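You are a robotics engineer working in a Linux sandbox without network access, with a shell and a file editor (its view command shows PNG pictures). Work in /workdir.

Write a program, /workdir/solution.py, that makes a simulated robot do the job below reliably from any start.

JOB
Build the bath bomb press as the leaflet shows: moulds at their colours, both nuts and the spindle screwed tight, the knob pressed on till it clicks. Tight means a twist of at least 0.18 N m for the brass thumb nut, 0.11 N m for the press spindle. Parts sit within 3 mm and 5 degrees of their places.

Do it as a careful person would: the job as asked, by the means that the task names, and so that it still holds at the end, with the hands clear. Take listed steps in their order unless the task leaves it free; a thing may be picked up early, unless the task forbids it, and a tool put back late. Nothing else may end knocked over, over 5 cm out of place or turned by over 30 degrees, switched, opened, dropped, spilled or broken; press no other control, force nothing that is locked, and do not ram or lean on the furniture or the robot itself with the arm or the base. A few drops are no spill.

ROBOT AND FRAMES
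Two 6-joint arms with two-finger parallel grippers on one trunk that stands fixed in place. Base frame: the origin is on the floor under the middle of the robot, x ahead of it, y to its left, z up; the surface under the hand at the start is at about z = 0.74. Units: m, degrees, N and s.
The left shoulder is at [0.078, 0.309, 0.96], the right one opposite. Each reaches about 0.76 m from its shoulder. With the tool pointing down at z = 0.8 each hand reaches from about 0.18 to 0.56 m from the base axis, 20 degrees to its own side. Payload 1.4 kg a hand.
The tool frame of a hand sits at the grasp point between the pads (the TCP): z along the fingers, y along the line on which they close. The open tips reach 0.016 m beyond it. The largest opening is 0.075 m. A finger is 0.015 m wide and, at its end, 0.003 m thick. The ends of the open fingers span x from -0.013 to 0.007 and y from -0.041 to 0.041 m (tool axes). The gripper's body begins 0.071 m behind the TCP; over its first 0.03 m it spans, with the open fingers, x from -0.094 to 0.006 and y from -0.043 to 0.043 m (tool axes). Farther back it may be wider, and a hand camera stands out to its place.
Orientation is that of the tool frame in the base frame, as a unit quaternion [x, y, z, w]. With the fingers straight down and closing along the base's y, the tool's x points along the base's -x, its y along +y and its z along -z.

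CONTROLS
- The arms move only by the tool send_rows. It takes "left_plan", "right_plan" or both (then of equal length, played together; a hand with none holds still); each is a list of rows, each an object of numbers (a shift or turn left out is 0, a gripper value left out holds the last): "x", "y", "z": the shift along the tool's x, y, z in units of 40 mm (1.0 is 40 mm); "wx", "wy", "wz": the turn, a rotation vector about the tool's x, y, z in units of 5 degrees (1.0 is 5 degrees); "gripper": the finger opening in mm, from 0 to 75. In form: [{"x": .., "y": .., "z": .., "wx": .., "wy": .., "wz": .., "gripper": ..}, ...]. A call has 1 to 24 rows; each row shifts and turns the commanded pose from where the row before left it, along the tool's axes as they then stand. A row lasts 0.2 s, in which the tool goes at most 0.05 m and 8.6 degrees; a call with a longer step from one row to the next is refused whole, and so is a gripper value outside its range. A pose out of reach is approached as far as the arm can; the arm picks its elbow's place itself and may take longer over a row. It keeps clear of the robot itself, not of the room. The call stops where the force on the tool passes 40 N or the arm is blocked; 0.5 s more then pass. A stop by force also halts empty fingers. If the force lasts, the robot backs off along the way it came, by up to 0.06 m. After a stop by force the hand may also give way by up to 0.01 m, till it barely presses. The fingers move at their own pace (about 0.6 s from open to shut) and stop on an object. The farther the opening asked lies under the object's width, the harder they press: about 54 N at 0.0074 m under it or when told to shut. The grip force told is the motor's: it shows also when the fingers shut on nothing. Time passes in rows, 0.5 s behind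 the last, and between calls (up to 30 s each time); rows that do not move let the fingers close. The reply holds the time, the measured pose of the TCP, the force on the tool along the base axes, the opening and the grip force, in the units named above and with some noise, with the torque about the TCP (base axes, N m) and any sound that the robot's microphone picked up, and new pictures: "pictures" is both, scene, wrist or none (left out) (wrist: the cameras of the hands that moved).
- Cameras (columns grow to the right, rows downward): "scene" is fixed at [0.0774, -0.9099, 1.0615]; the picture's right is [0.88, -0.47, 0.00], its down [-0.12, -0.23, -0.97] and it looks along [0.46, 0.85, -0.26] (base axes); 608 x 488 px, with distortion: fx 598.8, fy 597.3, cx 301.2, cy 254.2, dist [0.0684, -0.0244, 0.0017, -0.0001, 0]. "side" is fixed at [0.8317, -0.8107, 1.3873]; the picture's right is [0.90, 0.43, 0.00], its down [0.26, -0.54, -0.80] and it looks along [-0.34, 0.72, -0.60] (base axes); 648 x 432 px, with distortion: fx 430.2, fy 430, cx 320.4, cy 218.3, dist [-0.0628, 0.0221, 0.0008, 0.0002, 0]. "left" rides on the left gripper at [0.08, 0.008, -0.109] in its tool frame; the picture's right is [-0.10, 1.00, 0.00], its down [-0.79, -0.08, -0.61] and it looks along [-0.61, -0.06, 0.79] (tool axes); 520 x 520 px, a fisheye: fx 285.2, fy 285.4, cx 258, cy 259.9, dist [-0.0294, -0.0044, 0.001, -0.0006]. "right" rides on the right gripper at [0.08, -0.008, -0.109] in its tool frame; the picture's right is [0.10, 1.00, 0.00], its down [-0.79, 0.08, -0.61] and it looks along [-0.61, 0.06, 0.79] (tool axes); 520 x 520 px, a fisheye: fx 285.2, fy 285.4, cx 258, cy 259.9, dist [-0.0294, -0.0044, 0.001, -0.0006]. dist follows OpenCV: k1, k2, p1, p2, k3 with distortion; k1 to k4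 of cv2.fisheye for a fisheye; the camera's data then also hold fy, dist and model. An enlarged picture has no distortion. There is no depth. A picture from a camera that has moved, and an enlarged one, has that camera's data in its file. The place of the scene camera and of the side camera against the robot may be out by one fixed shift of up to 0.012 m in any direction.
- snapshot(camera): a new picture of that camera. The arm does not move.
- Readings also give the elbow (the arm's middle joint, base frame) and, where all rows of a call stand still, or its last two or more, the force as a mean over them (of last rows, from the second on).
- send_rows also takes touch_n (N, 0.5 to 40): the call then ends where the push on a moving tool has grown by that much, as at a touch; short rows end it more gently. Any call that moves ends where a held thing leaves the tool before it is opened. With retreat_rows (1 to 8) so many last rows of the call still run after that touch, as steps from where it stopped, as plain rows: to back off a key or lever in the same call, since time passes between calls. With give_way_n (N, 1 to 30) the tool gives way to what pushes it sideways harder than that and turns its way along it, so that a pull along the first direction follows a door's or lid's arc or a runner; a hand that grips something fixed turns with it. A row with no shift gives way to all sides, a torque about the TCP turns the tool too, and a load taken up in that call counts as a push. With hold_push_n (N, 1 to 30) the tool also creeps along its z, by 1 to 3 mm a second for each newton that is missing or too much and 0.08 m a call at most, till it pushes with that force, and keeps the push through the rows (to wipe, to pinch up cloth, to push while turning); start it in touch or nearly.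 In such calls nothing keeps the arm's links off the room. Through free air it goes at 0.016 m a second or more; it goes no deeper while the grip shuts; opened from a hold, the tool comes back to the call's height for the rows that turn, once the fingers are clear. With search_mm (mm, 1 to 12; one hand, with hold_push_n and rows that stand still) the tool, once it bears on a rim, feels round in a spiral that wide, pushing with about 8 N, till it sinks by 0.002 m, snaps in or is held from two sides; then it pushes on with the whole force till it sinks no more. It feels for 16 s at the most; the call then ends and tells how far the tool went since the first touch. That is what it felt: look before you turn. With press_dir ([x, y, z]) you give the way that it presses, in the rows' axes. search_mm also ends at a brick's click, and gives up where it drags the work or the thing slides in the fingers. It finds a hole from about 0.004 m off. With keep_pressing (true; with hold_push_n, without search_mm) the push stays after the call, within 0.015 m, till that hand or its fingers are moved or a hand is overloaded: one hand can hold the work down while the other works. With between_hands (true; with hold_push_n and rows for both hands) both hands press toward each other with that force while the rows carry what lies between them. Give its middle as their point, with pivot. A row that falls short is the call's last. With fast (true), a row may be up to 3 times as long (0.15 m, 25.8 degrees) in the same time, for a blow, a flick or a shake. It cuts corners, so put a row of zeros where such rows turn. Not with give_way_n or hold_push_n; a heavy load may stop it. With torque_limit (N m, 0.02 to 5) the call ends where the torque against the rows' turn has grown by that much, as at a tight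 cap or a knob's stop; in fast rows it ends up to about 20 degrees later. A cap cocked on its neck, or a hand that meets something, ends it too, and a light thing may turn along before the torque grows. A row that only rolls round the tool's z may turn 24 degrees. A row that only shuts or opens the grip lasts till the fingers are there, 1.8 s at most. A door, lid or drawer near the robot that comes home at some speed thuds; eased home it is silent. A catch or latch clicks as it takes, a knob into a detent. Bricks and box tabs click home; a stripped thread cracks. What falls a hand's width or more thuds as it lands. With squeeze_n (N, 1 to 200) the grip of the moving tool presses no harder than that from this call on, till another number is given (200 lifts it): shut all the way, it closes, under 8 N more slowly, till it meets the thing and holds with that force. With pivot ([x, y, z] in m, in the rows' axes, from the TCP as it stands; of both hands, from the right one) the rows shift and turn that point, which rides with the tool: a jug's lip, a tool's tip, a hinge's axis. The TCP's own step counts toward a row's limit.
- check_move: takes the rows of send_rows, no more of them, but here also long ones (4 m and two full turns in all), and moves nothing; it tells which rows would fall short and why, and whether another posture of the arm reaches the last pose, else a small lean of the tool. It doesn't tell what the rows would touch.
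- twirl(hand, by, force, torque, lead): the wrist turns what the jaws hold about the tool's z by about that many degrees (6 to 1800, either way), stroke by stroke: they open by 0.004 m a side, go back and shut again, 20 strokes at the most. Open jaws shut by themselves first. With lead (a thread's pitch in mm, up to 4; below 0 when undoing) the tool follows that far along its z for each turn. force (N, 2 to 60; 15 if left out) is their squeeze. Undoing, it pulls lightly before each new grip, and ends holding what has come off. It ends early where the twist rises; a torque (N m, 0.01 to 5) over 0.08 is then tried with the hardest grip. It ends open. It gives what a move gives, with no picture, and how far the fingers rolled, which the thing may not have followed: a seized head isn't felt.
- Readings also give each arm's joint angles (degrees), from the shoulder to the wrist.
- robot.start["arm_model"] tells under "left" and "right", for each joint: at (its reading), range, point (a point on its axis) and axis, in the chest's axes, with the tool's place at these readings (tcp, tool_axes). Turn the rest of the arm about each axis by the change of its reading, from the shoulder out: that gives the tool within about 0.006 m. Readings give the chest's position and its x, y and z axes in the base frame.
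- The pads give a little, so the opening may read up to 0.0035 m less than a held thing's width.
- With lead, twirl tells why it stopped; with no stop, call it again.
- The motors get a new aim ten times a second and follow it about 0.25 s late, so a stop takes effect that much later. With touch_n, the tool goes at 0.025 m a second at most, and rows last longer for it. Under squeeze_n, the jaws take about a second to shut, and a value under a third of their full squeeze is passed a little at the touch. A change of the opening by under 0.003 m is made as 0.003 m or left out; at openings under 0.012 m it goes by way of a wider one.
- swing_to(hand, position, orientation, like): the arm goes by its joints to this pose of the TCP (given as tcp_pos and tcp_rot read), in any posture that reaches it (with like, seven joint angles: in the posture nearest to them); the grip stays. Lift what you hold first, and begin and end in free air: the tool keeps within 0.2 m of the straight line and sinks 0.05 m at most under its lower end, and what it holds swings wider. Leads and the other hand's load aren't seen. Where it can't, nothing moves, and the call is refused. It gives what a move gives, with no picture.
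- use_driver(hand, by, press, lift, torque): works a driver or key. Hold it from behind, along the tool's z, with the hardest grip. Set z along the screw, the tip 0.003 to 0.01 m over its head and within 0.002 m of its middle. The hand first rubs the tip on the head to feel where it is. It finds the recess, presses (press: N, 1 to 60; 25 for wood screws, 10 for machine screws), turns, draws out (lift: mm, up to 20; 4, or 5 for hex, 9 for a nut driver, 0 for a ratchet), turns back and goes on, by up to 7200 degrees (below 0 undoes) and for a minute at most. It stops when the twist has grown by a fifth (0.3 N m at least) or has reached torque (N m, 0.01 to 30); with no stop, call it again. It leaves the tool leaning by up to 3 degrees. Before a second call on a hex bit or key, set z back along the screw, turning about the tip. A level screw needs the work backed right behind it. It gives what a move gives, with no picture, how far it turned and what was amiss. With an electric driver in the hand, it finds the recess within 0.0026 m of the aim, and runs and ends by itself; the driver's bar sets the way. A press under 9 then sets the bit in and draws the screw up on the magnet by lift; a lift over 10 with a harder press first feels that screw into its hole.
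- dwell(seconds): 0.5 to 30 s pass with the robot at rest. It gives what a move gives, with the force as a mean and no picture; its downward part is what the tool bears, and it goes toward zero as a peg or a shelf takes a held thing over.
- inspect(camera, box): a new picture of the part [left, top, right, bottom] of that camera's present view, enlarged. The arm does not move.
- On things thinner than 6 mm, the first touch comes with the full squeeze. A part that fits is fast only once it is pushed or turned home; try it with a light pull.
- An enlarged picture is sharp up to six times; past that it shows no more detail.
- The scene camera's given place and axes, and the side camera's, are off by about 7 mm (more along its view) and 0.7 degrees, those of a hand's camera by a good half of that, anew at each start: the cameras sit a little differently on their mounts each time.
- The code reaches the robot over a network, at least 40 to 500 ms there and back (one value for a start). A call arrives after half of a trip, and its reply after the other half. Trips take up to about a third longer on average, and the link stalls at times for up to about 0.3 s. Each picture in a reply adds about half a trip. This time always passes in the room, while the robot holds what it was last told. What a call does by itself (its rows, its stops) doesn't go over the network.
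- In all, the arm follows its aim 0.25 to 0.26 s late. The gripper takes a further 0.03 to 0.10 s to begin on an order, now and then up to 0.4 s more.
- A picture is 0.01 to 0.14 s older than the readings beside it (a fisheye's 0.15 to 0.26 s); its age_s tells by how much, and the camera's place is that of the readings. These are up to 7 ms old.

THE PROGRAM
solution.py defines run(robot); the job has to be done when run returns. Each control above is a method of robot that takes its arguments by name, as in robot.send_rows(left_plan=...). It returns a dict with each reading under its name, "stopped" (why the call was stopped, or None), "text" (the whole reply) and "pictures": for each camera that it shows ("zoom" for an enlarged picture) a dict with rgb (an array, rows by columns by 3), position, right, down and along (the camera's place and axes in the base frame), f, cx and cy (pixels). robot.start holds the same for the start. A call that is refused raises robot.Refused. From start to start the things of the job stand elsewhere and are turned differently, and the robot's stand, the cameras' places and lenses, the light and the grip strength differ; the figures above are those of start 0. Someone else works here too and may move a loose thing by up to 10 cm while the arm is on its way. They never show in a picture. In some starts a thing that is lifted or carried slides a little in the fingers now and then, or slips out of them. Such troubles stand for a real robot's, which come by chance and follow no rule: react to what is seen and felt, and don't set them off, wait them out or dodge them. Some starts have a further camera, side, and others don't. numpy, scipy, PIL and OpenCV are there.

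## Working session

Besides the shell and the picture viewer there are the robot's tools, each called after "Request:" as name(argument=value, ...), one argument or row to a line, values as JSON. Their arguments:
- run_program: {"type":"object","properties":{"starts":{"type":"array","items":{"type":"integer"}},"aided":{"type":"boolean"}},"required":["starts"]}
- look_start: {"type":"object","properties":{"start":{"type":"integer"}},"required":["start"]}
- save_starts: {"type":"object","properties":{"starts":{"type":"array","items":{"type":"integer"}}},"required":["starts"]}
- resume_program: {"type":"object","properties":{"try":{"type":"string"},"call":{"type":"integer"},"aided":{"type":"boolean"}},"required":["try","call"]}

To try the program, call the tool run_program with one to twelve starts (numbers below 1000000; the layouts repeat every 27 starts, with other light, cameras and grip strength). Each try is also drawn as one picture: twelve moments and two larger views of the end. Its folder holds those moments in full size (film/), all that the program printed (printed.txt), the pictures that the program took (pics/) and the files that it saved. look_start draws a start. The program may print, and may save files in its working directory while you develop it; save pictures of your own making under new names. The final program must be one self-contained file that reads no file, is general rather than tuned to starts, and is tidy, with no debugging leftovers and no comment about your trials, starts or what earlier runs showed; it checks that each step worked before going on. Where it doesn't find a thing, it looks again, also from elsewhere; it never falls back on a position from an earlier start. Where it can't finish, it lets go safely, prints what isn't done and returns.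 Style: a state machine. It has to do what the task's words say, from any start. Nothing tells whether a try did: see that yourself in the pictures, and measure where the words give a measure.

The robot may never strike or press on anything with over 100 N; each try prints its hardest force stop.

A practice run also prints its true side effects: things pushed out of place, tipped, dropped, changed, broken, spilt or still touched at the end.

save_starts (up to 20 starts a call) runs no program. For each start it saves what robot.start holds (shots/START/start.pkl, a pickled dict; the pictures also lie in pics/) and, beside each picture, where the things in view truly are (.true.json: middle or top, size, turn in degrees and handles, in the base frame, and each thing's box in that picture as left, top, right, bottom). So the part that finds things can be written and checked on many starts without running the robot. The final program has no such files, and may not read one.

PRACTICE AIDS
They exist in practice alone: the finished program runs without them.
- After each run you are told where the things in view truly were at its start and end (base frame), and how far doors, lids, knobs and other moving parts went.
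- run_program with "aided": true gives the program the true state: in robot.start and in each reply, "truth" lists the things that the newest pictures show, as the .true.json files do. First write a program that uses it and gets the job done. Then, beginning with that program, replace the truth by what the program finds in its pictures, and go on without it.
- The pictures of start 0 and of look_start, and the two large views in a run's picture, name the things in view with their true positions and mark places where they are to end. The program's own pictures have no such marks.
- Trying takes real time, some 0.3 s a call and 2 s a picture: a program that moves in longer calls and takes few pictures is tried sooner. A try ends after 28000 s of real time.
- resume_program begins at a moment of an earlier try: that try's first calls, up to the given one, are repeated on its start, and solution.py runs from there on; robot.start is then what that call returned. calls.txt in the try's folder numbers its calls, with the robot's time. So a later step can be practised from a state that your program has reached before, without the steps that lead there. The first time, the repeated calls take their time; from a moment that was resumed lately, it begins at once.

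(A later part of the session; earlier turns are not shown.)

```bash
cd /workdir; cat src/p5_plan.py
```

```text
# ---------------------------------------------------------------- planning

FAR = 30 * MM
APPROACH = 50 * MM
TIPS = 15.5 * MM
# Where the pads may take a round part: their height on it, how far ahead of the TCP, and its width there.
GRIPS = {'lower': [(21, 5.5, 43.8), (2.5, 10.5, 54)], 'upper': [(30.5, 10.5, 54), (9, 5.5, 43.8)],
         'sleeve': [(41, 4.5, 54.8)], 'tube': [(56.5, 9, 21)], 'nut': [(10.5, 11.5, 29)],
         'spindle': [(46, 9.5, 28)], 'knob': [(17, 9.5, 55)]}


class Trouble(Exception):
    """Something has not gone as planned."""


class Room:
    """What a hand must keep clear of: the table, and the things and hands that are not left out."""

    def __init__(self, world, *left_out):
        placed = [(thing.pose(), thing.shape) for thing in world.things
                  if thing not in left_out and thing.parent not in set(left_out) & set(world.arms)]
        placed += [(arm.pose(), BERTH) for arm in world.arms if arm not in left_out]
        clouds = [carry(place, shape.cloud) for place, shape in placed]
        self.solids = [(inverse(place), shape) for place, shape in placed]
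        self.cloud = np.vstack([np.zeros((0, 3)), *clouds])
        self.low = np.reshape([cloud.min(0) for cloud in clouds], (-1, 3)) - FAR
        self.high = np.reshape([cloud.max(0) for cloud in clouds], (-1, 3)) + FAR

    def gaps(self, place, shape, floor=TABLE):
        """Points on or near a shape at this place, and how much room there is at each."""
        own = carry(place, shape.cloud)
        gaps = np.minimum(own[:, 2] - floor, FAR)
        for k in np.flatnonzero(((own.max(0) > self.low) & (own.min(0) < self.high)).all(1)):
            near = ((own > self.low[k]) & (own < self.high[k])).all(1)
            local, other = self.solids[k]
            gaps[near] = np.minimum(gaps[near], other.gap(carry(local, own[near])))
        others = self.cloud[((self.cloud > own.min(0) - FAR) & (self.cloud < own.max(0) + FAR)).all(1)]
        return np.vstack([own, others]), np.append(gaps, shape.gap(carry(inverse(place), others)))

    def clear(self, place, shape):
        """Whether a part at this place would lie on the bare table, well away from all else."""
        return self.gaps(shift(-5 * MM * Z) @ place, shape, floor=-1)[1].min() > 25 * MM

    def headway(self, place, shape):
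        """How far to lift a part, so that it comes free though the arm sags."""
        rises = (rise for rise in np.arange(15, 135, 5) * MM if self.gaps(shift(rise * Z) @ place, shape)[1].min() > 6 * MM)
        return next(rises, 15 * MM) + 30 * MM * shape.mass

    def margin(self, tool, hand):
        """The hand's room, as a multiple of how far each part of it may stray."""
        points, gaps = self.gaps(tool, hand)
        return (gaps / straying(points - tool[:3, 3])).min()

    def gap(self, arm, q, opening):
        """The least room round the hand and its load."""
        tool = arm.pose(q)
        movers = [(tool, hand_shape(opening))] + ([(tool @ arm.held.local, arm.held.shape)] if arm.held else [])
        return min(self.gaps(*mover)[1].min() for mover in movers)


def straying(levers):
    return 2.5 * MM + 0.05 * np.minimum(norm(levers), 0.12)


def backed(tool, distance):
    return tool @ shift(-distance * Z)


def outward(arm, place):
    """The heading from an arm's shoulder to a place, in that place's frame."""
    return bearing(place[:3, :3].T @ (place[:3, 3] - arm.points[0]))


def drawn_in(arm, tool, q):
    """The joints for a pose that is drawn toward the shoulder as far as needed; q if none will do."""
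    inward = unit((arm.points[0] - tool[:3, 3]) * (1, 1, 0))
    tries = (arm.solve(shift(pull * inward) @ tool, q) for pull in np.arange(0, 0.25, 0.01))
    return next((found for found in tries if found is not None), q)


def raised(arm, q, height):
    tool = arm.pose(q)
    return q if tool[2, 3] >= height else drawn_in(arm, shift((height - tool[2, 3]) * Z) @ tool, q)


def between(arm, a, b, share):
    """The joints part of the way from a to b, with the tool's height and tilt changed in proportion."""
    q = a + share * (b - a)
    tool, mean = arm.pose(q), (1 - share) * arm.pose(a)[2] + share * arm.pose(b)[2]
    righted = tool @ pose(turn(np.cross(unit(mean[:3]), tool[2, :3])))
    return drawn_in(arm, shift((mean[3] - tool[2, 3]) * Z) @ righted, q)


def route(room, arm, goal, opening):
    """A way to the goal that is as low as leaves enough room."""
    ends = np.array([room.gap(arm, q, opening) - 2 * MM for q in (arm.q, goal)])
    best = -np.inf, None
    for height in (0, 0.82, 0.86, 0.9, 0.94, 0.97, 1.0, 1.04):
        corners, way, spare = [arm.q, raised(arm, arm.q, height), raised(arm, goal, height), goal], [], 0
        for leg, (a, b) in enumerate(itertools.pairwise(corners)):
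            length = arm.spaced([a, b], np.zeros(1))[1]
            for share in np.linspace(0, 1, 2 + int(length / (20 * MM)))[1:-1]:
                way.append(between(arm, a, b, share))
                need = (ends[0], min(ends + 0.3 * length * np.array([share, 1 - share])) if not height else FAR, ends[1])
                spare = min(spare, room.gap(arm, way[-1], opening) - min(need[leg], 22 * MM))
            way.append(b)
        if spare > best[0] + 2 * MM:
            best = spare, way
        if spare == 0:
            break
    note('  route', arm.side, round(max(arm.pose(q)[2, 3] for q in best[1]), 3), round(best[0] / MM, 1))  # dev
    return best[1]


def vantages(world, arm, point, nearest):
    """Tool poses that give a hand's camera a free view of a point from above, each from a new side."""
    room, camera, choices, eyes = Room(world, arm), arm.camera.local, [], []
    solids = [(local, hand_shape(40 * MM) if shape is BERTH else shape) for local, shape in room.solids]
    screens = [(local, shape) for local, shape in solids if shape.gap(carry(local, point[None]))[0] > 3 * MM]
    for distance, heading, tilt, across, down in itertools.product(
            nearest + np.array([0, 0.04, 0.09, 0.15]), range(-90, 91, 30), (-15, 0, 15, 30), (-0.5, 0, 0.5), (-0.7, -0.3)):
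        axes = aimed(outward(arm, shift(point)) + heading * DEG, tilt * DEG)
        ray = axes @ camera[:3, :3] @ unit(np.array([across, down, 1]))
        cost = distance + 0.2 * (1 + ray[2]) + 0.02 * norm([across, down]) + 1e-4 * abs(heading)
        choices.append((cost, point - distance * ray, axes))
    for _, eye, axes in sorted(choices, key=FIRST):
        tool = pose(axes, eye - axes @ camera[:3, 3])
        q = None if any(norm(eye - other) < 0.4 * nearest for other in eyes) else arm.solve(tool)
        if q is not None and arm.ease(q) > 4 * DEG and room.gap(arm, q, 75 * MM) > 25 * MM and not any(
                shape.hides(carry(local, point[None]), carry(local, eye), 2 * MM)[0] for local, shape in screens):
            eyes.append(eye)
            yield tool


@dataclass(eq=False)
class Hold:
    """A way to hold a part: the tool's pose in the part's frame, and the part's width between the pads.

    The fingers come to it wider by spare. Only a square hold will do to fit the part.
    """
    tool: np.ndarray
    width: float
    cost: float = 0.0
    square: bool = True
    spare: float = 12 * MM

    def opening(self):
        return min(self.width + self.spare, 75 * MM)


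def gripping(height, ahead, tilt):
    return shift(height * MM * Z) @ pose(aimed(0, tilt * DEG)) @ shift(-ahead * MM * Z)


def round_holds(name):
    shape, most = SHAPES[name], 90 if SHAPES[name].reversible else 180
    for rank, (height, ahead, width) in enumerate(next(GRIPS[word] for word in name.split() if word in GRIPS)):
        hand = hand_shape((width + 3) * MM)
        for tilt, short in itertools.product(range(most, -most - 1, -5), (0, 3)):
            tool = gripping(height, ahead + short, tilt)
            if min(shape.gap(carry(tool, hand.cloud)).min(), hand.gap(carry(inverse(tool), shape.cloud)).min()) > 0:
                yield Hold(tool, width * MM, 0.01 * abs(tilt) + 0.1 * short + 0.3 * rank, name != 'nut' or not tilt)


def slab_holds(name):
    """Holds across a slab, by its width or by its thickness; bite is how far the tips pass its edge."""
    shape = SHAPES[name]
    wide, _, thick = np.ptp(shape.cloud, axis=0)
    middle = itertools.product([0], range(-30, 21, 10), range(-40, 41, 5), (13, 9, 7, 5))
    aside = itertools.product((-32, -18, 18, 32), (-30, -10, 10), range(-40, 41, 10), (11, 7))
    for (side, width, height), (along, tilt, lean, bite) in itertools.product(
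            ((0, wide, thick), (90, thick, wide)), itertools.chain(middle, aside)):
        depth, sine, cosine = min(height / 2, 7 * MM), abs(np.sin(lean * DEG)), np.cos(lean * DEG)
        frame = shift(shape.middle) @ pose(turn(side * DEG * Y)) @ shift((0, along * MM, height / 2 - depth))
        reach = width / 2 * sine - depth * cosine + bite * MM - TIPS
        cost = 0.01 * abs(tilt + 8) + 0.02 * (abs(lean) + abs(along)) + 0.2 * abs(9 - bite) + 0.005 * side
        yield Hold(frame @ pose(aimed(-90 * DEG, tilt * DEG, lean * DEG)) @ shift(reach * Z), width, cost,
                   not (side or lean or along), 12 * MM + max(width * (cosine - 1) + 2 * depth * sine, 0))


@lru_cache
def holds_of(name):
    """The ways to hold a part, cheapest first."""
    return sorted((round_holds if SHAPES[name].round else slab_holds)(name), key=lambda hold: hold.cost)


def flips_of(shape):
    return [pose(), shift(shape.middle) @ pose(turn(np.pi * Y)) @ shift(-shape.middle)][:1 + shape.reversible]


def turns_of(shape, place):
    """The turns of a part about its axis that make no odds to it; a round part's first one leaves its y level."""
    if shape.round:
        return [yawed(bearing(place[2]) + angle * DEG) for angle in range(0, 360, 15)]
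    return [pose(), yawed(np.pi)]


def best_turn(room, arm, place, hold, rise, turns, roll=0.0, insist=0.07, least=0.2):
    """The turn of a hold about a part's axis that leaves most room to come, and to go straight up by rise.

    Gives its worth and the turn, which is None if none is worth least. It prefers the wrist near roll.
    """
    hand, choices, best = hand_shape(hold.opening()), [], (-np.inf, -1.0, None)
    for spin in turns:
        tool = place @ spin @ hold.tool
        if tool[2, 2] < -0.3 and carry(tool, hand.cloud)[:, 2].min() > TABLE + 3 * MM * least:
            column, q, worth = [tool, backed(tool, APPROACH), shift(rise * Z) @ tool], None, 2.5
            for each in column:
                q = arm.solve(each, q)
                if q is None:
                    break
                worth = min(worth, (arm.ease(q) / DEG - 3) / 4)
            else:
                choices.append((insist * abs(arm.roll(q) - roll), worth, column, spin))
    for penalty, worth, column, spin in sorted(choices, key=lambda choice: choice[0] - choice[1]):
        for each in column:
            if worth > max(least, best[0] + penalty):
                worth = min(worth, room.margin(each, hand))
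        if worth > max(least, best[0] + penalty):
            best = worth - penalty, worth, spin
    return best[1:]


def releases(name, hold, fall=12 * MM):
    """For each firm stance the best way to let a part go into it, if need be tipped or from a small height.

    Gives the cost, and the part's pose over the origin as it is let go and at rest.
    """
    shape, hand = SHAPES[name], hand_shape(hold.opening()).cloud
    level = yawed(np.pi / 2 - bearing(hold.tool[:, 1])) if shape.round else pose()
    for rest, feet in stances(name):
        tippings, ways = np.arctan2(feet, carry(rest, shape.centre)[2]), []
        for side, share, spin in itertools.product((0, 1), (0, 0.25, 0.5, 0.75), (level, yawed(np.pi) @ level)):
            tipped = shift(feet[side] * X) @ pose(turn(share * tippings[side] * Y)) @ shift(-feet[side] * X) @ rest @ spin
            tool = tipped @ hold.tool
            drop = max((0.8 * straying(hand) - carry(tool, hand)[:, 2]).max(), 0)
            if drop < fall and tool[2, 2] < -0.3 and abs(tippings).min() > 9 * DEG:
                ways.append((2 * (1 - rest[2, 2]) + share + 0.1 * drop / MM, shift(drop * Z) @ tipped, rest @ spin))
        if ways:
            yield min(ways, key=FIRST)


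@dataclass
class Pick:
    """A hand and its hold on a part, which is first flipped and then spun."""
    worth: float
    arm: Arm
    hold: Hold
    flip: np.ndarray = None
    spin: np.ndarray = None


class Planner:
    """Works out which hand should take a part, how, and whether by way of a spot on the table."""

    def __init__(self, world, part, seat, rise):
        self.arms, self.part, self.shape, self.seat, self.rise = world.arms, part, part.shape, seat, rise
        self.room = Room(world, part, *world.arms)
        self.at_seat = lru_cache(None)(self.worth_at_seat)

    def worth_at_seat(self, arm, hold):
        """A nut needs room for a whole stroke."""
        if not hold.square:
            return -1
        needs = [turns_of(self.shape, self.seat)]
        if self.part.name == 'nut':
            needs = [[yawed(outward(arm, self.seat) + angle * DEG)] for angle in (-90, 0, 90)]
        return min(best_turn(self.room, arm, self.seat, hold, self.rise, turns)[0] for turns in needs)

    def picks(self, place, rise, **wishes):
        for hold, arm, flip in itertools.product(holds_of(self.part.name), self.arms, flips_of(self.shape)):
            worth, spin = best_turn(self.room, arm, place @ flip, hold, rise, turns_of(self.shape, place @ flip), **wishes)
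            if spin is not None:
                yield Pick(min(worth, 1.5) - hold.cost, arm, hold, flip, spin)

    def plan(self, **wishes):
        """The best pick, and whether it serves to put the part straight on its seat."""
        place, picks, best = self.part.pose(), [], (-np.inf, None)
        for least in 0.2, -0.5:
            for pick in self.picks(place, self.room.headway(place, self.shape), least=least, **wishes):
                if 1.5 - pick.hold.cost < best[0] + 0.01:
                    break
                picks.append(pick)
                there = self.at_seat(pick.arm, pick.hold)
                if there > 0.6:
                    best = max(best, (min(pick.worth, there - pick.hold.cost), pick), key=FIRST)
            if picks:
                return (best[1], True) if best[1] else (self.staging(picks)[0], False)
        raise Trouble(f'the {self.part.name} is out of reach')

    @cached_property
    def free_spots(self):
        spots = grid(np.arange(0.26, 0.56, 0.02), np.arange(-0.5, 0.43, 0.02), [TABLE])
        return spots[[self.room.clear(shift(spot), self.shape) for spot in spots]]

    def spots(self, giver):
        """Some free spots within easy reach of this hand and of one that can fit the part."""
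        spots = self.free_spots
        strains = {arm: abs(norm((spots - arm.points[0])[:, :2]) - 0.36) for arm in self.arms}
        takers = [arm for arm in self.arms if any(self.at_seat(arm, hold) > 0.6 for hold in holds_of(self.part.name)[:4])]
        costs = np.maximum(strains[giver], np.min([strains[arm] for arm in takers or self.arms], 0))
        costs += 0.3 * norm(spots - self.seat[:3, 3])
        return spots[peaks(spots, 1 / (0.1 + costs), 50 * MM, 6, 0)] if len(spots) else spots

    def handy(self, place):
        """Whether a part could be taken from this pose to its seat, or to a more upright stance."""
        return any(self.at_seat(pick.arm, pick.hold) > 0.6
                   or any(rest[2, 2] > place[2, 2] + 0.3 for _, _, rest in releases(self.part.name, pick.hold))
                   for pick in self.picks(place, 20 * MM, least=0.8))

    def staging(self, picks):
        """The pick by which to set the part down where it is handier, with its poses as it is let go and at rest."""
        yaws = [yawed(angle * DEG) for angle in range(0, 360, 30 if self.shape.round else 180)]
        for fussy, fall in (True, 12 * MM), (False, 60 * MM):
            options = [(cost - pick.worth, pick, tipped, rest)
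                       for pick in picks for cost, tipped, rest in releases(self.part.name, pick.hold, fall)]
            for _, pick, tipped, rest in sorted(options, key=FIRST)[:40]:
                hold = replace(pick.hold, tool=tipped @ pick.hold.tool)
                for spot in self.spots(pick.arm):
                    untried = yaws
                    for _ in range(1 if rest[2, 2] > 0.99 else 4):
                        _, yaw = best_turn(self.room, pick.arm, shift(spot), hold, 30 * MM, untried, least=0.5)
                        if yaw is not None and (not fussy or self.handy(shift(spot) @ yaw @ rest)):
                            return pick, shift(spot) @ yaw @ tipped, shift(spot) @ yaw @ rest
                        untried = [] if yaw is None else [other for other in untried if other is not yaw]
        raise Trouble(f'there is nowhere to set down the {self.part.name}')
```

```bash
cd /workdir; sed -n 1,330p src/p7_job.py
```

```text
# ---------------------------------------------------------------- the job

WORK_PLACE = np.array([0.30, 0.0, TABLE + 19 * MM])
# Where the hands look from and where they rest: x, y, z, heading and tilt.
LOOKOUTS = {'left': [(0.36, 0.22, 0.96, -40, 15), (0.42, 0.12, 0.95, -30, 15), (0.44, 0.08, 0.94, -75, 8),
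                     (0.48, 0.19, 0.94, 0, 15), (0.49, 0.33, 0.94, 0, 15), (0.49, 0.31, 0.93, 45, 12)],
            'right': [(0.42, -0.13, 0.95, 10, 15), (0.44, -0.22, 0.94, 60, 5), (0.48, -0.34, 0.94, 0, 15),
                      (0.46, -0.50, 0.94, -10, 15), (0.49, -0.46, 0.93, -50, 12), (0.55, -0.46, 0.93, 0, 25)]}
REST = {'left': (0.29, 0.42, 0.97, 0, 0), 'right': (0.29, -0.42, 0.97, 0, 0)}
PATIENCE = 10
CLICKS = ('snap', 'click')


def lookout(x, y, z, heading, tilt):
    return pose(aimed(heading * DEG, tilt * DEG), (x, y, z))


def over_table(place):
    return np.append(place[:2, 3], WORK_PLACE[2])


@dataclass(eq=False)
class Step:
    """A part to fit, in millimetres: its seat on the base and the heights at which its foot meets a rim.

    It has so much play at the last rim, is centred on the part of another step, and is lowered
    to so far short of its seat. part is set once the step is done.
    """
    name: str
    tray: str = 'cream tray'
    y: float = 0.0
    z: float = 0.0
    rims: tuple = ()
    play: float = 1.0
    on: 'Step' = None
    short: float = 0.0
    torque: float = 0.0
    part: Body = None
    rounds: int = 0
    troubles: int = 0

    def fastens(self):
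        return self.torque > 0 or self.name == 'knob'


def leaflet():
    lowers = [Step(colour + ' lower mould', 'black tray', y, -5, (0,), 1.3) for colour, y in POCKETS.items()]
    sleeves = [Step('sleeve', 'black tray', lower.y, 0, (25,), 2, lower) for lower in lowers]
    uppers = [Step(colour + ' upper mould', 'black tray', sleeve.y, 26.2, (52,), 2, sleeve)
              for colour, sleeve in zip(POCKETS, sleeves)]
    tubes = [Step('tube', y=y, rims=(120, 97)) for y in (-POST, POST)]
    plate, bar = Step('plate', 'blue tray', z=63, rims=(120, 97), short=5), Step('bar', 'blue tray', z=96.2, rims=(120,))
    nuts = [Step('nut', y=y, z=110.2, rims=(120,), short=6, torque=0.18) for y in (-POST, POST)]
    spindle = Step('spindle', z=75.2, rims=(110.2,), play=1.5, on=bar, short=11, torque=0.11)
    knob = Step('knob', z=126.2, rims=(136.2,), play=1.5, on=spindle)
    return [Step('base', 'blue tray'), *lowers, *sleeves, *uppers, *tubes, plate, bar, *nuts, spindle, knob]


class Job(Rig):
    """The state machine: each state is a method that returns the next one, or raises Trouble."""

    def __init__(self, robot):
        super().__init__(robot)
        self.steps = leaflet()
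        self.base = self.world.add('base', shift(WORK_PLACE + (0.17, -0.08, 0)), np.zeros((6, 6)))
        self.world.things.remove(self.base)
        self.step, self.arm = self.steps[0], self.right
        self.part = self.hold = self.spin = None
        self.direct, self.eyes, self.idle = False, [], []
        self.last_seen, self.unfound = {}, set()

    # ---- finding the things

    def missing(self):
        names = [step.name for step in self.steps]
        for thing in self.world.things:
            if thing.name in names:
                names.remove(thing.name)
        return names

    def known(self, name):
        return [thing for thing in self.world.things if thing.name == name]

    def guesses(self, name):
        """Poses in which a missing part may well be."""
        places = [self.last_seen[name]] if name in self.last_seen else []
        if name == 'spindle':
            places += [tray.pose() @ shift(SPINDLE_STAND * MM) for tray in self.known('cream tray')]
        if name == self.step.name:
            places += [self.seat(height) for height in {self.step.z, self.step.z + self.step.short, *self.step.rims}]
        return places

    def lose(self, body):
        note('  lost', body.name, body.pose()[:3, 3] / MM)  # dev
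        self.last_seen[body.name] = body.pose()
        self.unfound.discard(body.name)
        if body is self.base:
            self.world.things.remove(body)
            self.steps[0].part = None
        else:
            self.world.refuted += [] if body.confirmed else [(body.name, body.pose())]
            self.world.forget(body)
            self.part = None

    def park(self, arm):
        if norm((arm.pose() - lookout(*REST[arm.side]))[:3, 3]) > 30 * MM:
            self.travel(arm, lookout(*REST[arm.side]))

    def survey(self):
        """Looks over the table with both hands and finds the kit."""
        views = []
        for places in zip(*(LOOKOUTS[arm.side] for arm in self.arms)):
            self.glide({arm: [drawn_in(arm, lookout(*place), arm.q)] for arm, place in zip(self.arms, places)}, 42 * MM)
            for arm in self.right, self.left:
                views.append(self.look(arm))
                if not self.known('base'):
                    self.world.locate(self.base, views[-1])
        trays = list(dict.fromkeys(step.tray for step in self.steps))
        self.world.find([name for name in self.missing() if name not in ('base', 'spindle')] + trays, views)
        self.world.find(['spindle'], views, self.guesses('spindle'))
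        note('missing', self.missing())  # dev
        return self.choose

    def scan(self, name, spot):
        """Looks for a thing from two sides of a spot; gives it, if it is found."""
        arm, views, count = self.nearest(spot), [], len(self.world.things)
        self.park(self.other(arm))
        for tool in itertools.islice(vantages(self.world, arm, spot, 0.17 + 0.7 * SHAPES[name].radius), 2):
            self.travel(arm, tool, None if arm.held else 75 * MM)
            views.append(self.look(arm))
            views[-1].focus = spot
            if not self.known('base'):
                self.world.locate(self.base, views[-1])
        if name != 'base':
            self.world.find([name], views, self.guesses(name), upset=True)
        return self.world.things[-1] if len(self.world.things) > count else None

    def search(self):
        """Looks for a missing thing at one spot after another, outward from where it should be.

        What it sees off to the side of a spot, it looks at again squarely.
        """
        name = next(name for name in self.missing() if name not in self.unfound)
        tray = next(step.tray for step in self.steps if step.name == name)
        likely = [self.last_seen.get(name), *(each.pose() for each in self.known(tray)), self.base.pose()]
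        first = over_table(next(place for place in likely if place is not None))
        spots = grid((0.29, 0.47, 0.65), np.arange(-0.63, 0.46, 0.18), [WORK_PLACE[2]])
        self.watched = {}
        for spot in [first, *sorted(spots, key=lambda spot: norm(spot - first))]:
            found = self.scan(name, spot)
            if found not in (None, self.base) and norm(over_table(found.pose()) - spot) > 80 * MM:
                self.world.forget(found)
                found = self.scan(name, over_table(found.pose()))
            if found:
                return self.choose
        self.unfound.add(name)
        return self.choose

    # ---- deciding what to do

    def choose(self):
        """Turns to the first step that is not done, and to the part for it."""
        if set(self.missing()) - self.unfound:
            return self.search
        if self.arm.held:
            return self.set_down
        self.step = step = next((step for step in self.steps if not step.part and not skipped(step)), None)
        if step is None or step.name == STOP_AT:
            return self.finish
        parts = [part for part in self.known(step.name) if all(part is not other.part for other in self.steps)]
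        if not parts:
            step.troubles += PATIENCE // 3
            self.unfound.discard(step.name)
            raise Trouble(f'no {step.name} is in sight')
        if step.name == 'base':
            return self.check_base
        self.part = min(parts, key=lambda part: norm((part.pose() - self.seat())[:3, 3]))
        if step.fastens() and self.sits(step.rims[0] - step.z + 2, 12):
            self.world.hand_over(self.part, self.base)
            self.arm = self.nearest(self.seat()[:3, 3])
            return self.regrip
        return self.tick_off if self.sits() else self.plan

    def seat(self, height=None):
        """Where the step's part is to sit, or to hover with its foot at a height over the base."""
        step = self.step
        place = np.array([0, step.y, step.z if height is None else height]) * MM
        if step.on:
            below = step.on.part.local
            place[:2] = (below[:3, 3] + below[:3, 2] * (step.rims[0] * MM - below[2, 3]) / below[2, 2])[:2]
        return self.base.pose() @ shift(place)

    def sits(self, above=2.7, degrees=4.5):
        """Whether the part is upright on its seat, or at most so many millimetres above it."""
        shape = self.part.shape
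        place = max((inverse(self.seat()) @ self.part.pose() @ flip for flip in flips_of(shape)), key=lambda place: place[2, 2])
        ends = np.outer((1, -1), shape.span * Y)
        offs = (carry(place, ends * np.sign(place[1, 1])) - ends) / MM
        note('  sits', *offs[:2 - shape.round], round(np.degrees(np.arccos(min(place[2, 2], 1))), 1))  # dev
        return (norm(offs[:, :2]).max() < 7 and -9 < offs[:, 2].min() and offs[:, 2].max() < above
                and place[2, 2] > np.cos(degrees * DEG))

    def planner(self):
        step = self.step
        return Planner(self.world, self.part, self.seat(step.z + step.short), (step.rims[0] - step.z + 15) * MM)

    def plan(self):
        """Settles how to take the part; after trouble it comes at it from another side."""
        wishes = {'roll': wrap(1.3 * self.step.troubles, 3.5), 'insist': 0.6} if self.step.troubles else {}
        pick, self.direct = self.planner().plan(**wishes)
        self.step.rounds += 1
        if self.step.rounds > 2 * PATIENCE:
            return self.finish
        self.world.reframe(self.part, pick.flip)
        self.arm, self.hold = pick.arm, replace(pick.hold, tool=pick.spin @ pick.hold.tool)
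        note('  plan', pick.arm.side, self.direct, round(pick.worth, 2), round(pick.hold.cost, 2), pick.hold.tool[2, :3], self.part.pose()[:3, 3] / MM, self.part.pose()[:3, 2])  # dev
        return self.grasp

    def tick_off(self):
        """Counts the step as done; that the part sits level on its seat tells where exactly it is."""
        step, part = self.step, self.part
        self.world.hand_over(part, self.base)
        level = max((part.local @ flip for flip in flips_of(part.shape)), key=lambda place: place[2, 2])
        self.world.reframe(part, inverse(part.local) @ level)
        seat = inverse(self.base.pose()) @ self.seat() @ yawed(bearing(part.local[:, 0]))
        doubt = spread((0.6 * step.play, 0.6 * step.play, 1.5 if step.fastens() else 0.4), (0.4, 0.4, 90))
        self.world.learn(part, self.base, seat, np.diag(doubt ** -2))
        note('  ticked', part.local[:3, 3] / MM)  # dev
        step.part, self.part = part, None
        return self.choose

    # ---- the base

    def check_base(self):
        place = self.base.pose()
        near = norm((place[:3, 3] - WORK_PLACE)[:2]) < 25 * MM and abs(place[1, 0]) < np.sin(8 * DEG)
        note('  base', place[:3, 3] / MM, bearing(place[:, 0]) / DEG)  # dev
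        if near or self.step.rounds > 3 or any(step.part for step in self.steps if step.name == 'plate'):
            self.step.part = self.base
            return self.choose
        return self.grasp_base

    def base_goal(self):
        return shift(WORK_PLACE) @ yawed(np.pi * (self.base.pose()[1, 1] < 0))

    def post_hold(self, arm):
        """How a hand should hold the post on its side, in the base's frame."""
        side, goal = np.sign(arm.points[0, 1]), self.base_goal()
        post, room, choices = pose(goal[:3, :3]) @ shift(side * POST * MM * Y), Room(self.world, *self.arms), []
        for tilt, heading in itertools.product(range(0, 41, 10), range(-90, 31, 15)):
            hold = Hold(post @ yawed(side * heading * DEG) @ gripping(84, 6, tilt), 28 * MM)
            worths = [best_turn(room, arm, place, hold, 45 * MM, [pose()])[0] for place in (self.base.pose(), goal)]
            choices.append((min(worths) - 0.02 * tilt - 0.004 * abs(heading), hold.tool))
        note('  post', arm.side, round(max(choices, key=FIRST)[0], 2))  # dev
        return max(choices, key=FIRST)[1]

    def grasp_base(self):
        """Each hand takes one post."""
        self.watched, self.part = {self.base: NUDGE}, self.base
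        holds = {arm: self.post_hold(arm) for arm in self.arms}
        for arm in sorted(self.arms, key=lambda arm: norm((arm.pose() - self.base.pose() @ holds[arm])[:3, 3])):
            self.travel(arm, backed(self.base.pose() @ holds[arm], APPROACH + 10 * MM), 40 * MM)
            self.look(arm)
            if not self.base.seen():
                raise Trouble('the base is not where it was')
        for _ in range(2):
            self.glide({arm: self.line(arm, self.base.pose() @ holds[arm]) for arm in self.arms}, 12 * MM)
            for arm in self.arms:
                self.look(arm)
        self.grip(self.arms, 0)
        if any(abs(arm.opening - 12 * MM) > 5 * MM for arm in self.arms):
            raise Trouble('the fingers missed a post')
        return self.move_base

    def move_base(self):
        """Both hands lift the base and set it down where both can work on it, or wherever one of them loses it."""
        start, goal, lift = self.base.pose(), self.base_goal(), shift(35 * MM * Z)
        holds = {arm: inverse(start) @ arm.pose() for arm in self.arms}
        self.step.rounds += 1
        try:
            for place in start, shift((start - goal)[1, 3] * Y) @ goal, goal:
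                self.glide({arm: self.line(arm, lift @ place @ holds[arm]) for arm in self.arms}, 15 * MM, free=False)
        except Trouble:
            arm = max(self.arms, key=lambda arm: arm.opening)
            place = arm.pose() @ inverse(holds[arm])
            goal = shift(over_table(place)) @ yawed(bearing(place[:, 0]))
        self.base.local = goal
        self.world.loosen(self.base, spread((5, 5, 0.3), (0.1, 0.1, 2)))
        with contextlib.suppress(Trouble):
            ways = {arm: [arm.goal] if arm.empty() else self.line(arm, goal @ holds[arm]) for arm in self.arms}
            self.glide(ways, 15 * MM, free=False)
        self.grip(self.arms, 40 * MM)
        self.glide({arm: self.line(arm, backed(arm.pose(), 70 * MM)) for arm in self.arms}, 18 * MM)
        self.eyes = self.arms
        if not self.watch():
            raise Trouble('the base is not where it was put')
        self.part = None
        return self.choose

    # ---- taking a part

    def elbow_room(self):
        room = Room(self.world, self.part, *self.arms)
        return room.margin(self.part.pose() @ self.hold.tool, hand_shape(self.hold.opening()))

    def grasp(self):
        """Closes in on the part, look by look; plans anew if it turns out to lie less free than was thought."""
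        arm, part, hold, room = self.arm, self.part, self.hold, self.elbow_room()
        self.watched, self.eyes = dict.fromkeys([part, *self.known(self.step.tray)], NUDGE), [arm]
        self.park(self.other(arm))
        self.travel(arm, backed(part.pose() @ hold.tool, APPROACH), hold.opening())
        for attempt in range(7):
            if not self.watch():
                raise Trouble(f'the {part.name} is not where it was')
            tool = part.pose() @ hold.tool
            miss = to_twist(inverse(tool) @ arm.pose())
            note('  at grasp', miss / spread(1, 1))  # dev
            if (abs(miss[:3]) < (1 + 0.1 * attempt) * np.array([1.7, 1.7, 1.3]) * MM).all():
                break
            if not attempt and self.elbow_room() < min(room - 0.5, 0.6):
                note('  replan', round(room, 2), round(self.elbow_room(), 2))  # dev
                return self.plan
            self.watched = {part: NUDGE}
            lined_up = attempt > 3 or attempt and (miss[2] > -6 * MM or abs(miss[1]) < 2.2 * MM and miss[2] > -35 * MM)
            self.slide(arm, backed(tool, 0 if lined_up else 28 * MM))
        self.take(arm, part, hold.width)
        self.watched = {}
        self.rise(arm, Room(self.world, *self.arms).headway(part.pose(), part.shape))
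```

```bash
cd /workdir; sed -n 330,610p src/p7_job.py; cat src/p8_run.py
```

```text
        self.rise(arm, Room(self.world, *self.arms).headway(part.pose(), part.shape))
        self.look(arm)
        note('  in hand', to_twist(part.local @ hold.tool) / spread(1, 1))  # dev
        return self.bring if self.direct and not self.belied(part) else self.set_down

    def belied(self, body):
        """Whether the last picture should have shown a thing well, and did not."""
        return body.fit is not None and body.fit.count > 40 and body.fit.merit() < 0.35

    def watch(self):
        """Looks with the hands that are near; gives whether any of them saw the part."""
        sightings = []
        for arm in self.eyes:
            self.look(arm)
            sightings.append(self.part.seen())
        return any(sightings)

    def in_hand(self):
        return Hold(inverse(self.part.local), self.arm.opening)

    def set_down(self):
        """Puts the part on a free spot, from where it is easier to fit."""
        arm, part = self.arm, self.part
        _, place, rest = self.planner().staging([Pick(0, arm, self.in_hand())])
        note('  stage', place[:3, 3] / MM, place[:3, 2], rest[:3, 2])  # dev
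        self.watched, self.eyes = {}, [arm]
        self.park(self.other(arm))
        self.travel(arm, shift(25 * MM * Z) @ place @ inverse(part.local))
        self.look(arm)
        self.slide(arm, shift(6 * MM * Z) @ place @ inverse(part.local))
        self.slide(arm, shift(-1.5 * MM * Z) @ place @ inverse(part.local), 3 * MM, free=False)
        if not part.shape.round:
            self.go_slack(arm)
        note('  set down', to_twist(inverse(place) @ part.pose()) / spread(1, 1))  # dev
        self.let_go(arm, None)
        part.local = shift((part.local - place)[:3, 3] * (1, 1, 0)) @ rest
        self.world.loosen(part, spread((2, 2, 1), 2))
        self.watched = {part: NUDGE}
        if not self.watch():
            self.lose(part)
        return self.choose

    # ---- fitting it

    def tool(self, height, aside=np.zeros(6)):
        """The tool's pose with the held part over its seat, its foot at a height over the base."""
        return self.seat(height) @ from_twist(aside) @ self.spin @ inverse(self.part.local)

    def off(self, height):
        """The held part's twist from that place."""
        return to_twist(inverse(self.seat(height)) @ self.part.pose() @ inverse(self.spin))

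    def bring(self):
        """Holds the part over its seat; the other hand looks at the far end of a long one."""
        arm, part, step, planner = self.arm, self.part, self.step, self.planner()
        wishes = {'roll': -100 * DEG, 'insist': 2} if step.torque and part.local[2, 2] < -0.99 else {}
        _, self.spin = best_turn(planner.room, arm, planner.seat, self.in_hand(), planner.rise,
                                 turns_of(part.shape, planner.seat), least=-0.6, **wishes)
        if self.spin is None:
            raise Trouble(f'the {part.name} sits badly in the fingers')
        self.watched = {self.base: NUDGE}
        self.travel(arm, self.tool(step.rims[0] + 15))
        self.look(arm)
        if self.belied(self.base):
            self.lose(self.base)
            raise Trouble('the base is not where it was')
        if not part.shape.round:
            helper = self.other(arm)
            end = min(carry(part.pose(), np.outer((1, -1), part.shape.span * Y)), key=lambda end: norm(end - helper.points[0]))
            for tool in itertools.islice(vantages(self.world, helper, end, 0.17), 1):
                with contextlib.suppress(Trouble):
                    self.travel(helper, tool)
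                self.look(helper)
                self.eyes = [arm, helper]
        return self.enter

    def align(self, height, play, aside):
        """Nudges the hovering part till its holes or its foot lie true over the seat."""
        reach = self.part.shape.span
        for attempt in range(5):
            miss = self.off(height) - aside
            note('    align', miss / spread(1, 1))  # dev
            if norm([abs(miss[0]) + reach * abs(miss[5]), miss[1]]) < play * MM and abs(miss[2]) < 2.5 * MM:
                break
            kept = miss * (0, 0, 0, 1, reach == 0, reach == 0) * (attempt > 0 and norm(miss[3:5]) < 1 * DEG)
            self.slide(self.arm, self.tool(height, aside + kept), 6 * MM)

    def past(self, rim):
        """Whether both ends of the part have gone below a rim."""
        off = self.off(rim)
        return off[2] + self.part.shape.span * abs(off[3]) < -2.5 * MM

    def swivel(self, height):
        """Swings a slab's higher end from side to side, so that its hole drops over the post."""
        lower_end = -self.part.shape.span * np.sign(self.off(height)[3])
        swings = [angle * DEG * np.array([lower_end, 0, 0, 0, 0, 1]) for angle in (1.5, -1.5, 0)]
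        way = [self.joints(self.arm, self.tool(height, swing), self.arm.q) for swing in swings]
        self.glide({self.arm: way}, 3 * MM, free=False)

    def enter(self):
        """Passes each rim; where the part lands on one, it tries again a little to the side."""
        arm, part, step = self.arm, self.part, self.step
        for rim in step.rims:
            play, depth = step.play if rim == step.rims[-1] else 2.5, max(rim - (6 if part.shape.round else 9), step.z - 1)
            for attempt in range(8):
                aside = 0.8 * play * MM * max(attempt - 1, 0) ** 0.5 * np.append(turn(2.4 * attempt * Z)[0], np.zeros(3))
                self.align(rim + 4, 1.6, aside)
                self.watch()
                self.align(rim + 4, max(play / 2, 0.8), aside)
                aside[3:] = self.off(rim)[3:] * (1, 1, part.shape.round)
                self.slide(arm, self.tool(depth, aside), 3 * MM, free=False)
                self.watch()
                note('  entered', self.off(rim) / spread(1, 1))  # dev
                if not part.shape.round and not self.past(rim):
                    self.swivel(depth)
                    self.watch()
                    note('  swivelled', self.off(rim) / spread(1, 1))  # dev
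                if self.past(rim):
                    break
                self.slide(arm, self.tool(rim + 4))
            else:
                raise Trouble(f'the {part.name} does not go in')
        return self.press if step.name == 'knob' else self.lower

    def lower(self):
        arm, step = self.arm, self.step
        for push in 1, 6:
            self.slide(arm, self.tool(step.z + step.short - push), 8 * MM, free=False)
            self.watch()
            note('  seated', self.off(step.z) / spread(1, 1))  # dev
            if self.off(step.z + step.short)[2] < 2.5 * MM:
                break
        else:
            raise Trouble(f'the {step.name} sticks')
        if not step.torque:
            return self.release
        if self.part.local[2, 2] < -0.99:
            self.idle = []
            return self.screw
        self.let_go(arm, self.base)
        return self.regrip

    def release(self):
        self.watched = {self.base: NUDGE, self.part: SETTLE}
        self.let_go(self.arm, self.base)
        if not (self.watch() and self.sits()):
            raise Trouble(f'the {self.part.name} does not sit in its place')
        return self.tick_off

    # ---- fastening it

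    def arc(self, push=0.0):
        """The joints for a clockwise stroke round the part, held from above and pushed down by so many millimetres."""
        arm, way = self.arm, []
        place = self.seat((inverse(self.base.pose()) @ self.part.pose())[2, 3] / MM)
        for share in np.linspace(0, 1, 27):
            turned = shift(-push * (1 + share) * MM * Z) @ place @ yawed(outward(arm, place) + (130 - 260 * share) * DEG)
            way.append(arm.solve(turned @ holds_of(self.step.name)[0].tool))
        way = [q for q in way if q is not None and abs(arm.roll(q)) < 103 * DEG]
        if not way:
            raise Trouble(f'the {self.step.name} is out of reach')
        return way

    def regrip(self):
        """Sets the open fingers, from straight above, round a part that stands on its thread or stub."""
        arm, self.hold = self.arm, holds_of(self.step.name)[0]
        self.watched, self.eyes, self.idle = {self.base: NUDGE, self.part: SETTLE}, [arm], []
        self.park(self.other(arm))
        for distance in 30, 0:
            way = self.arc()
            tool = backed(arm.pose(way[0 if self.step.torque else len(way) // 2]), distance * MM)
            if distance:
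                self.travel(arm, tool, self.hold.opening())
            else:
                self.slide(arm, tool)
            if not self.watch():
                raise Trouble(f'the {self.step.name} is not where it was')
        return self.screw if self.step.torque else self.press

    def screw(self):
        """One stroke, with a grip so light that it slips before the thread can strip."""
        arm = self.arm
        self.disown(arm, self.base)
        way = [q for q in self.arc(1) if arm.roll(q) > arm.roll(arm.q) + 3 * DEG] or [arm.q]
        stopped = self.glide({arm: way}, 130 * MM, 0, free=False, squeeze_n=12, fast=True, torque_limit=0.15)
        note('   turned', stopped, arm.twist, arm.opening, round(arm.roll(arm.q) / DEG), self.part.local[2, 3] / MM - self.step.z)  # dev
        if abs(arm.opening - self.hold.width) > 6 * MM:
            raise Trouble(f'the fingers missed the {self.step.name}')
        if stopped or arm.twist > 0.14:
            return self.tighten
        self.idle.append(arm.twist)
        self.part.local = shift(-0.8 * MM * Z) @ self.part.local
        self.world.loosen(self.part, spread((0.1, 0.1, 0.4), 0.1))
        return self.rewind

    def rewind(self):
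        arm = self.arm
        if len(self.idle) > 24:
            raise Trouble(f'the {self.step.name} does not come tight')
        way = [q for q in self.arc()[::-1] if arm.roll(q) < arm.roll(arm.q) - 3 * DEG] or [arm.q]
        self.glide({arm: way}, 130 * MM, self.hold.opening(), fast=True)
        self.look(arm)
        return self.screw

    def tighten(self):
        """Turns on by degrees with the full grip, till the twist is well over the one asked and the joints' own."""
        arm, twists = self.arm, [0.0]
        self.grip([arm], 0)
        start, own = arm.pose(), max(np.median(self.idle or [0]), 0.03)
        for angle in range(1, 60):
            q = arm.solve(start @ yawed(angle * DEG), arm.q)
            if q is None or angle > 12 and max(twists[-6:]) < own + 0.07:
                break
            self.glide({arm: [q]}, 10 * MM, free=False)
            twists.append(arm.twist)
            note('   twist', angle, arm.twist, round(arm.roll(arm.q) / DEG, 1))  # dev
            if np.mean(twists[-2:]) > self.step.torque + own + max(0.13 - 0.0015 * angle, 0.07):
                self.ease_off(arm)
                return self.release
        self.ease_off(arm)
        self.idle.append(own)
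        return self.rewind

    def press(self):
        """Pushes the knob down, harder and harder, till it is heard to snap on."""
        arm, self.heard = self.arm, ''
        self.disown(arm, self.base)
        self.grip([arm], 0)
        start = arm.pose()
        for depth in np.arange(7, 64, 7) * MM:
            self.slide(arm, shift(-depth * Z) @ start, 4 * MM, free=False)
            note('   pressed', depth, arm.push, self.heard)  # dev
            if arm.push > 29 or any(sound in self.heard for sound in CLICKS):
                break
        self.ease_off(arm)
        if not any(sound in self.heard for sound in CLICKS):
            raise Trouble('the knob has not clicked')
        return self.release

    # ---- when things go wrong

    def recover(self):
        """Gets the hands into free air, and sees whether the part is still where it is thought to be."""
        self.step.troubles += 1
        if self.step.troubles > PATIENCE + 2 * bool(self.arm.held):
            return self.finish
        if self.arm.empty():
            self.disown(self.arm, None)
        for arm in self.other(self.arm), self.arm:
            if arm.held:
                self.park(self.other(arm))
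                self.rise(arm, Room(self.world, *self.arms).headway(arm.held.pose(), arm.held.shape) + 10 * MM)
            elif arm.pose()[2, 3] < 0.93:
                self.grip([arm], np.clip(arm.opening + 12 * MM, 40 * MM, 75 * MM))
                self.rise(arm, 45 * MM)
        if self.part in self.world.things:
            self.watched = {self.part: NUDGE if self.part is self.base else SETTLE}
            self.eyes = self.arms if self.part is self.base else [self.arm]
            if not self.watch() and not self.arm.held:
                self.lose(self.part)
        return self.choose

    def finish(self):
        """Lowers and lets go what is still held, clears the hands and tells what is left to do."""
        arm = self.arm
        if arm.held:
            with contextlib.suppress(Trouble):
                height = carry(arm.held.pose(), arm.held.shape.cloud)[:, 2].min() - TABLE
                self.glide({arm: self.line(arm, shift(-height * Z) @ arm.pose())}, 5 * MM, free=False, touch_n=8)
        for arm in self.arms:
            with contextlib.suppress(Trouble):
                if arm.held or self.step and arm.pose()[2, 3] < 0.93:
                    self.let_go(arm, None)
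            with contextlib.suppress(Trouble):
                self.park(arm)
        undone = [step.name for step in self.steps if not step.part]
        print('Not done: ' + ', '.join(undone) if undone else 'The press is built.')


def run(robot):
    job = Job(robot)
    state = job.survey
    while state:
        try:
            state = state()
        except (Trouble, np.linalg.LinAlgError) as trouble:
            print(f'Trouble with the {job.step.name}: {trouble}')
            state = job.recover
```

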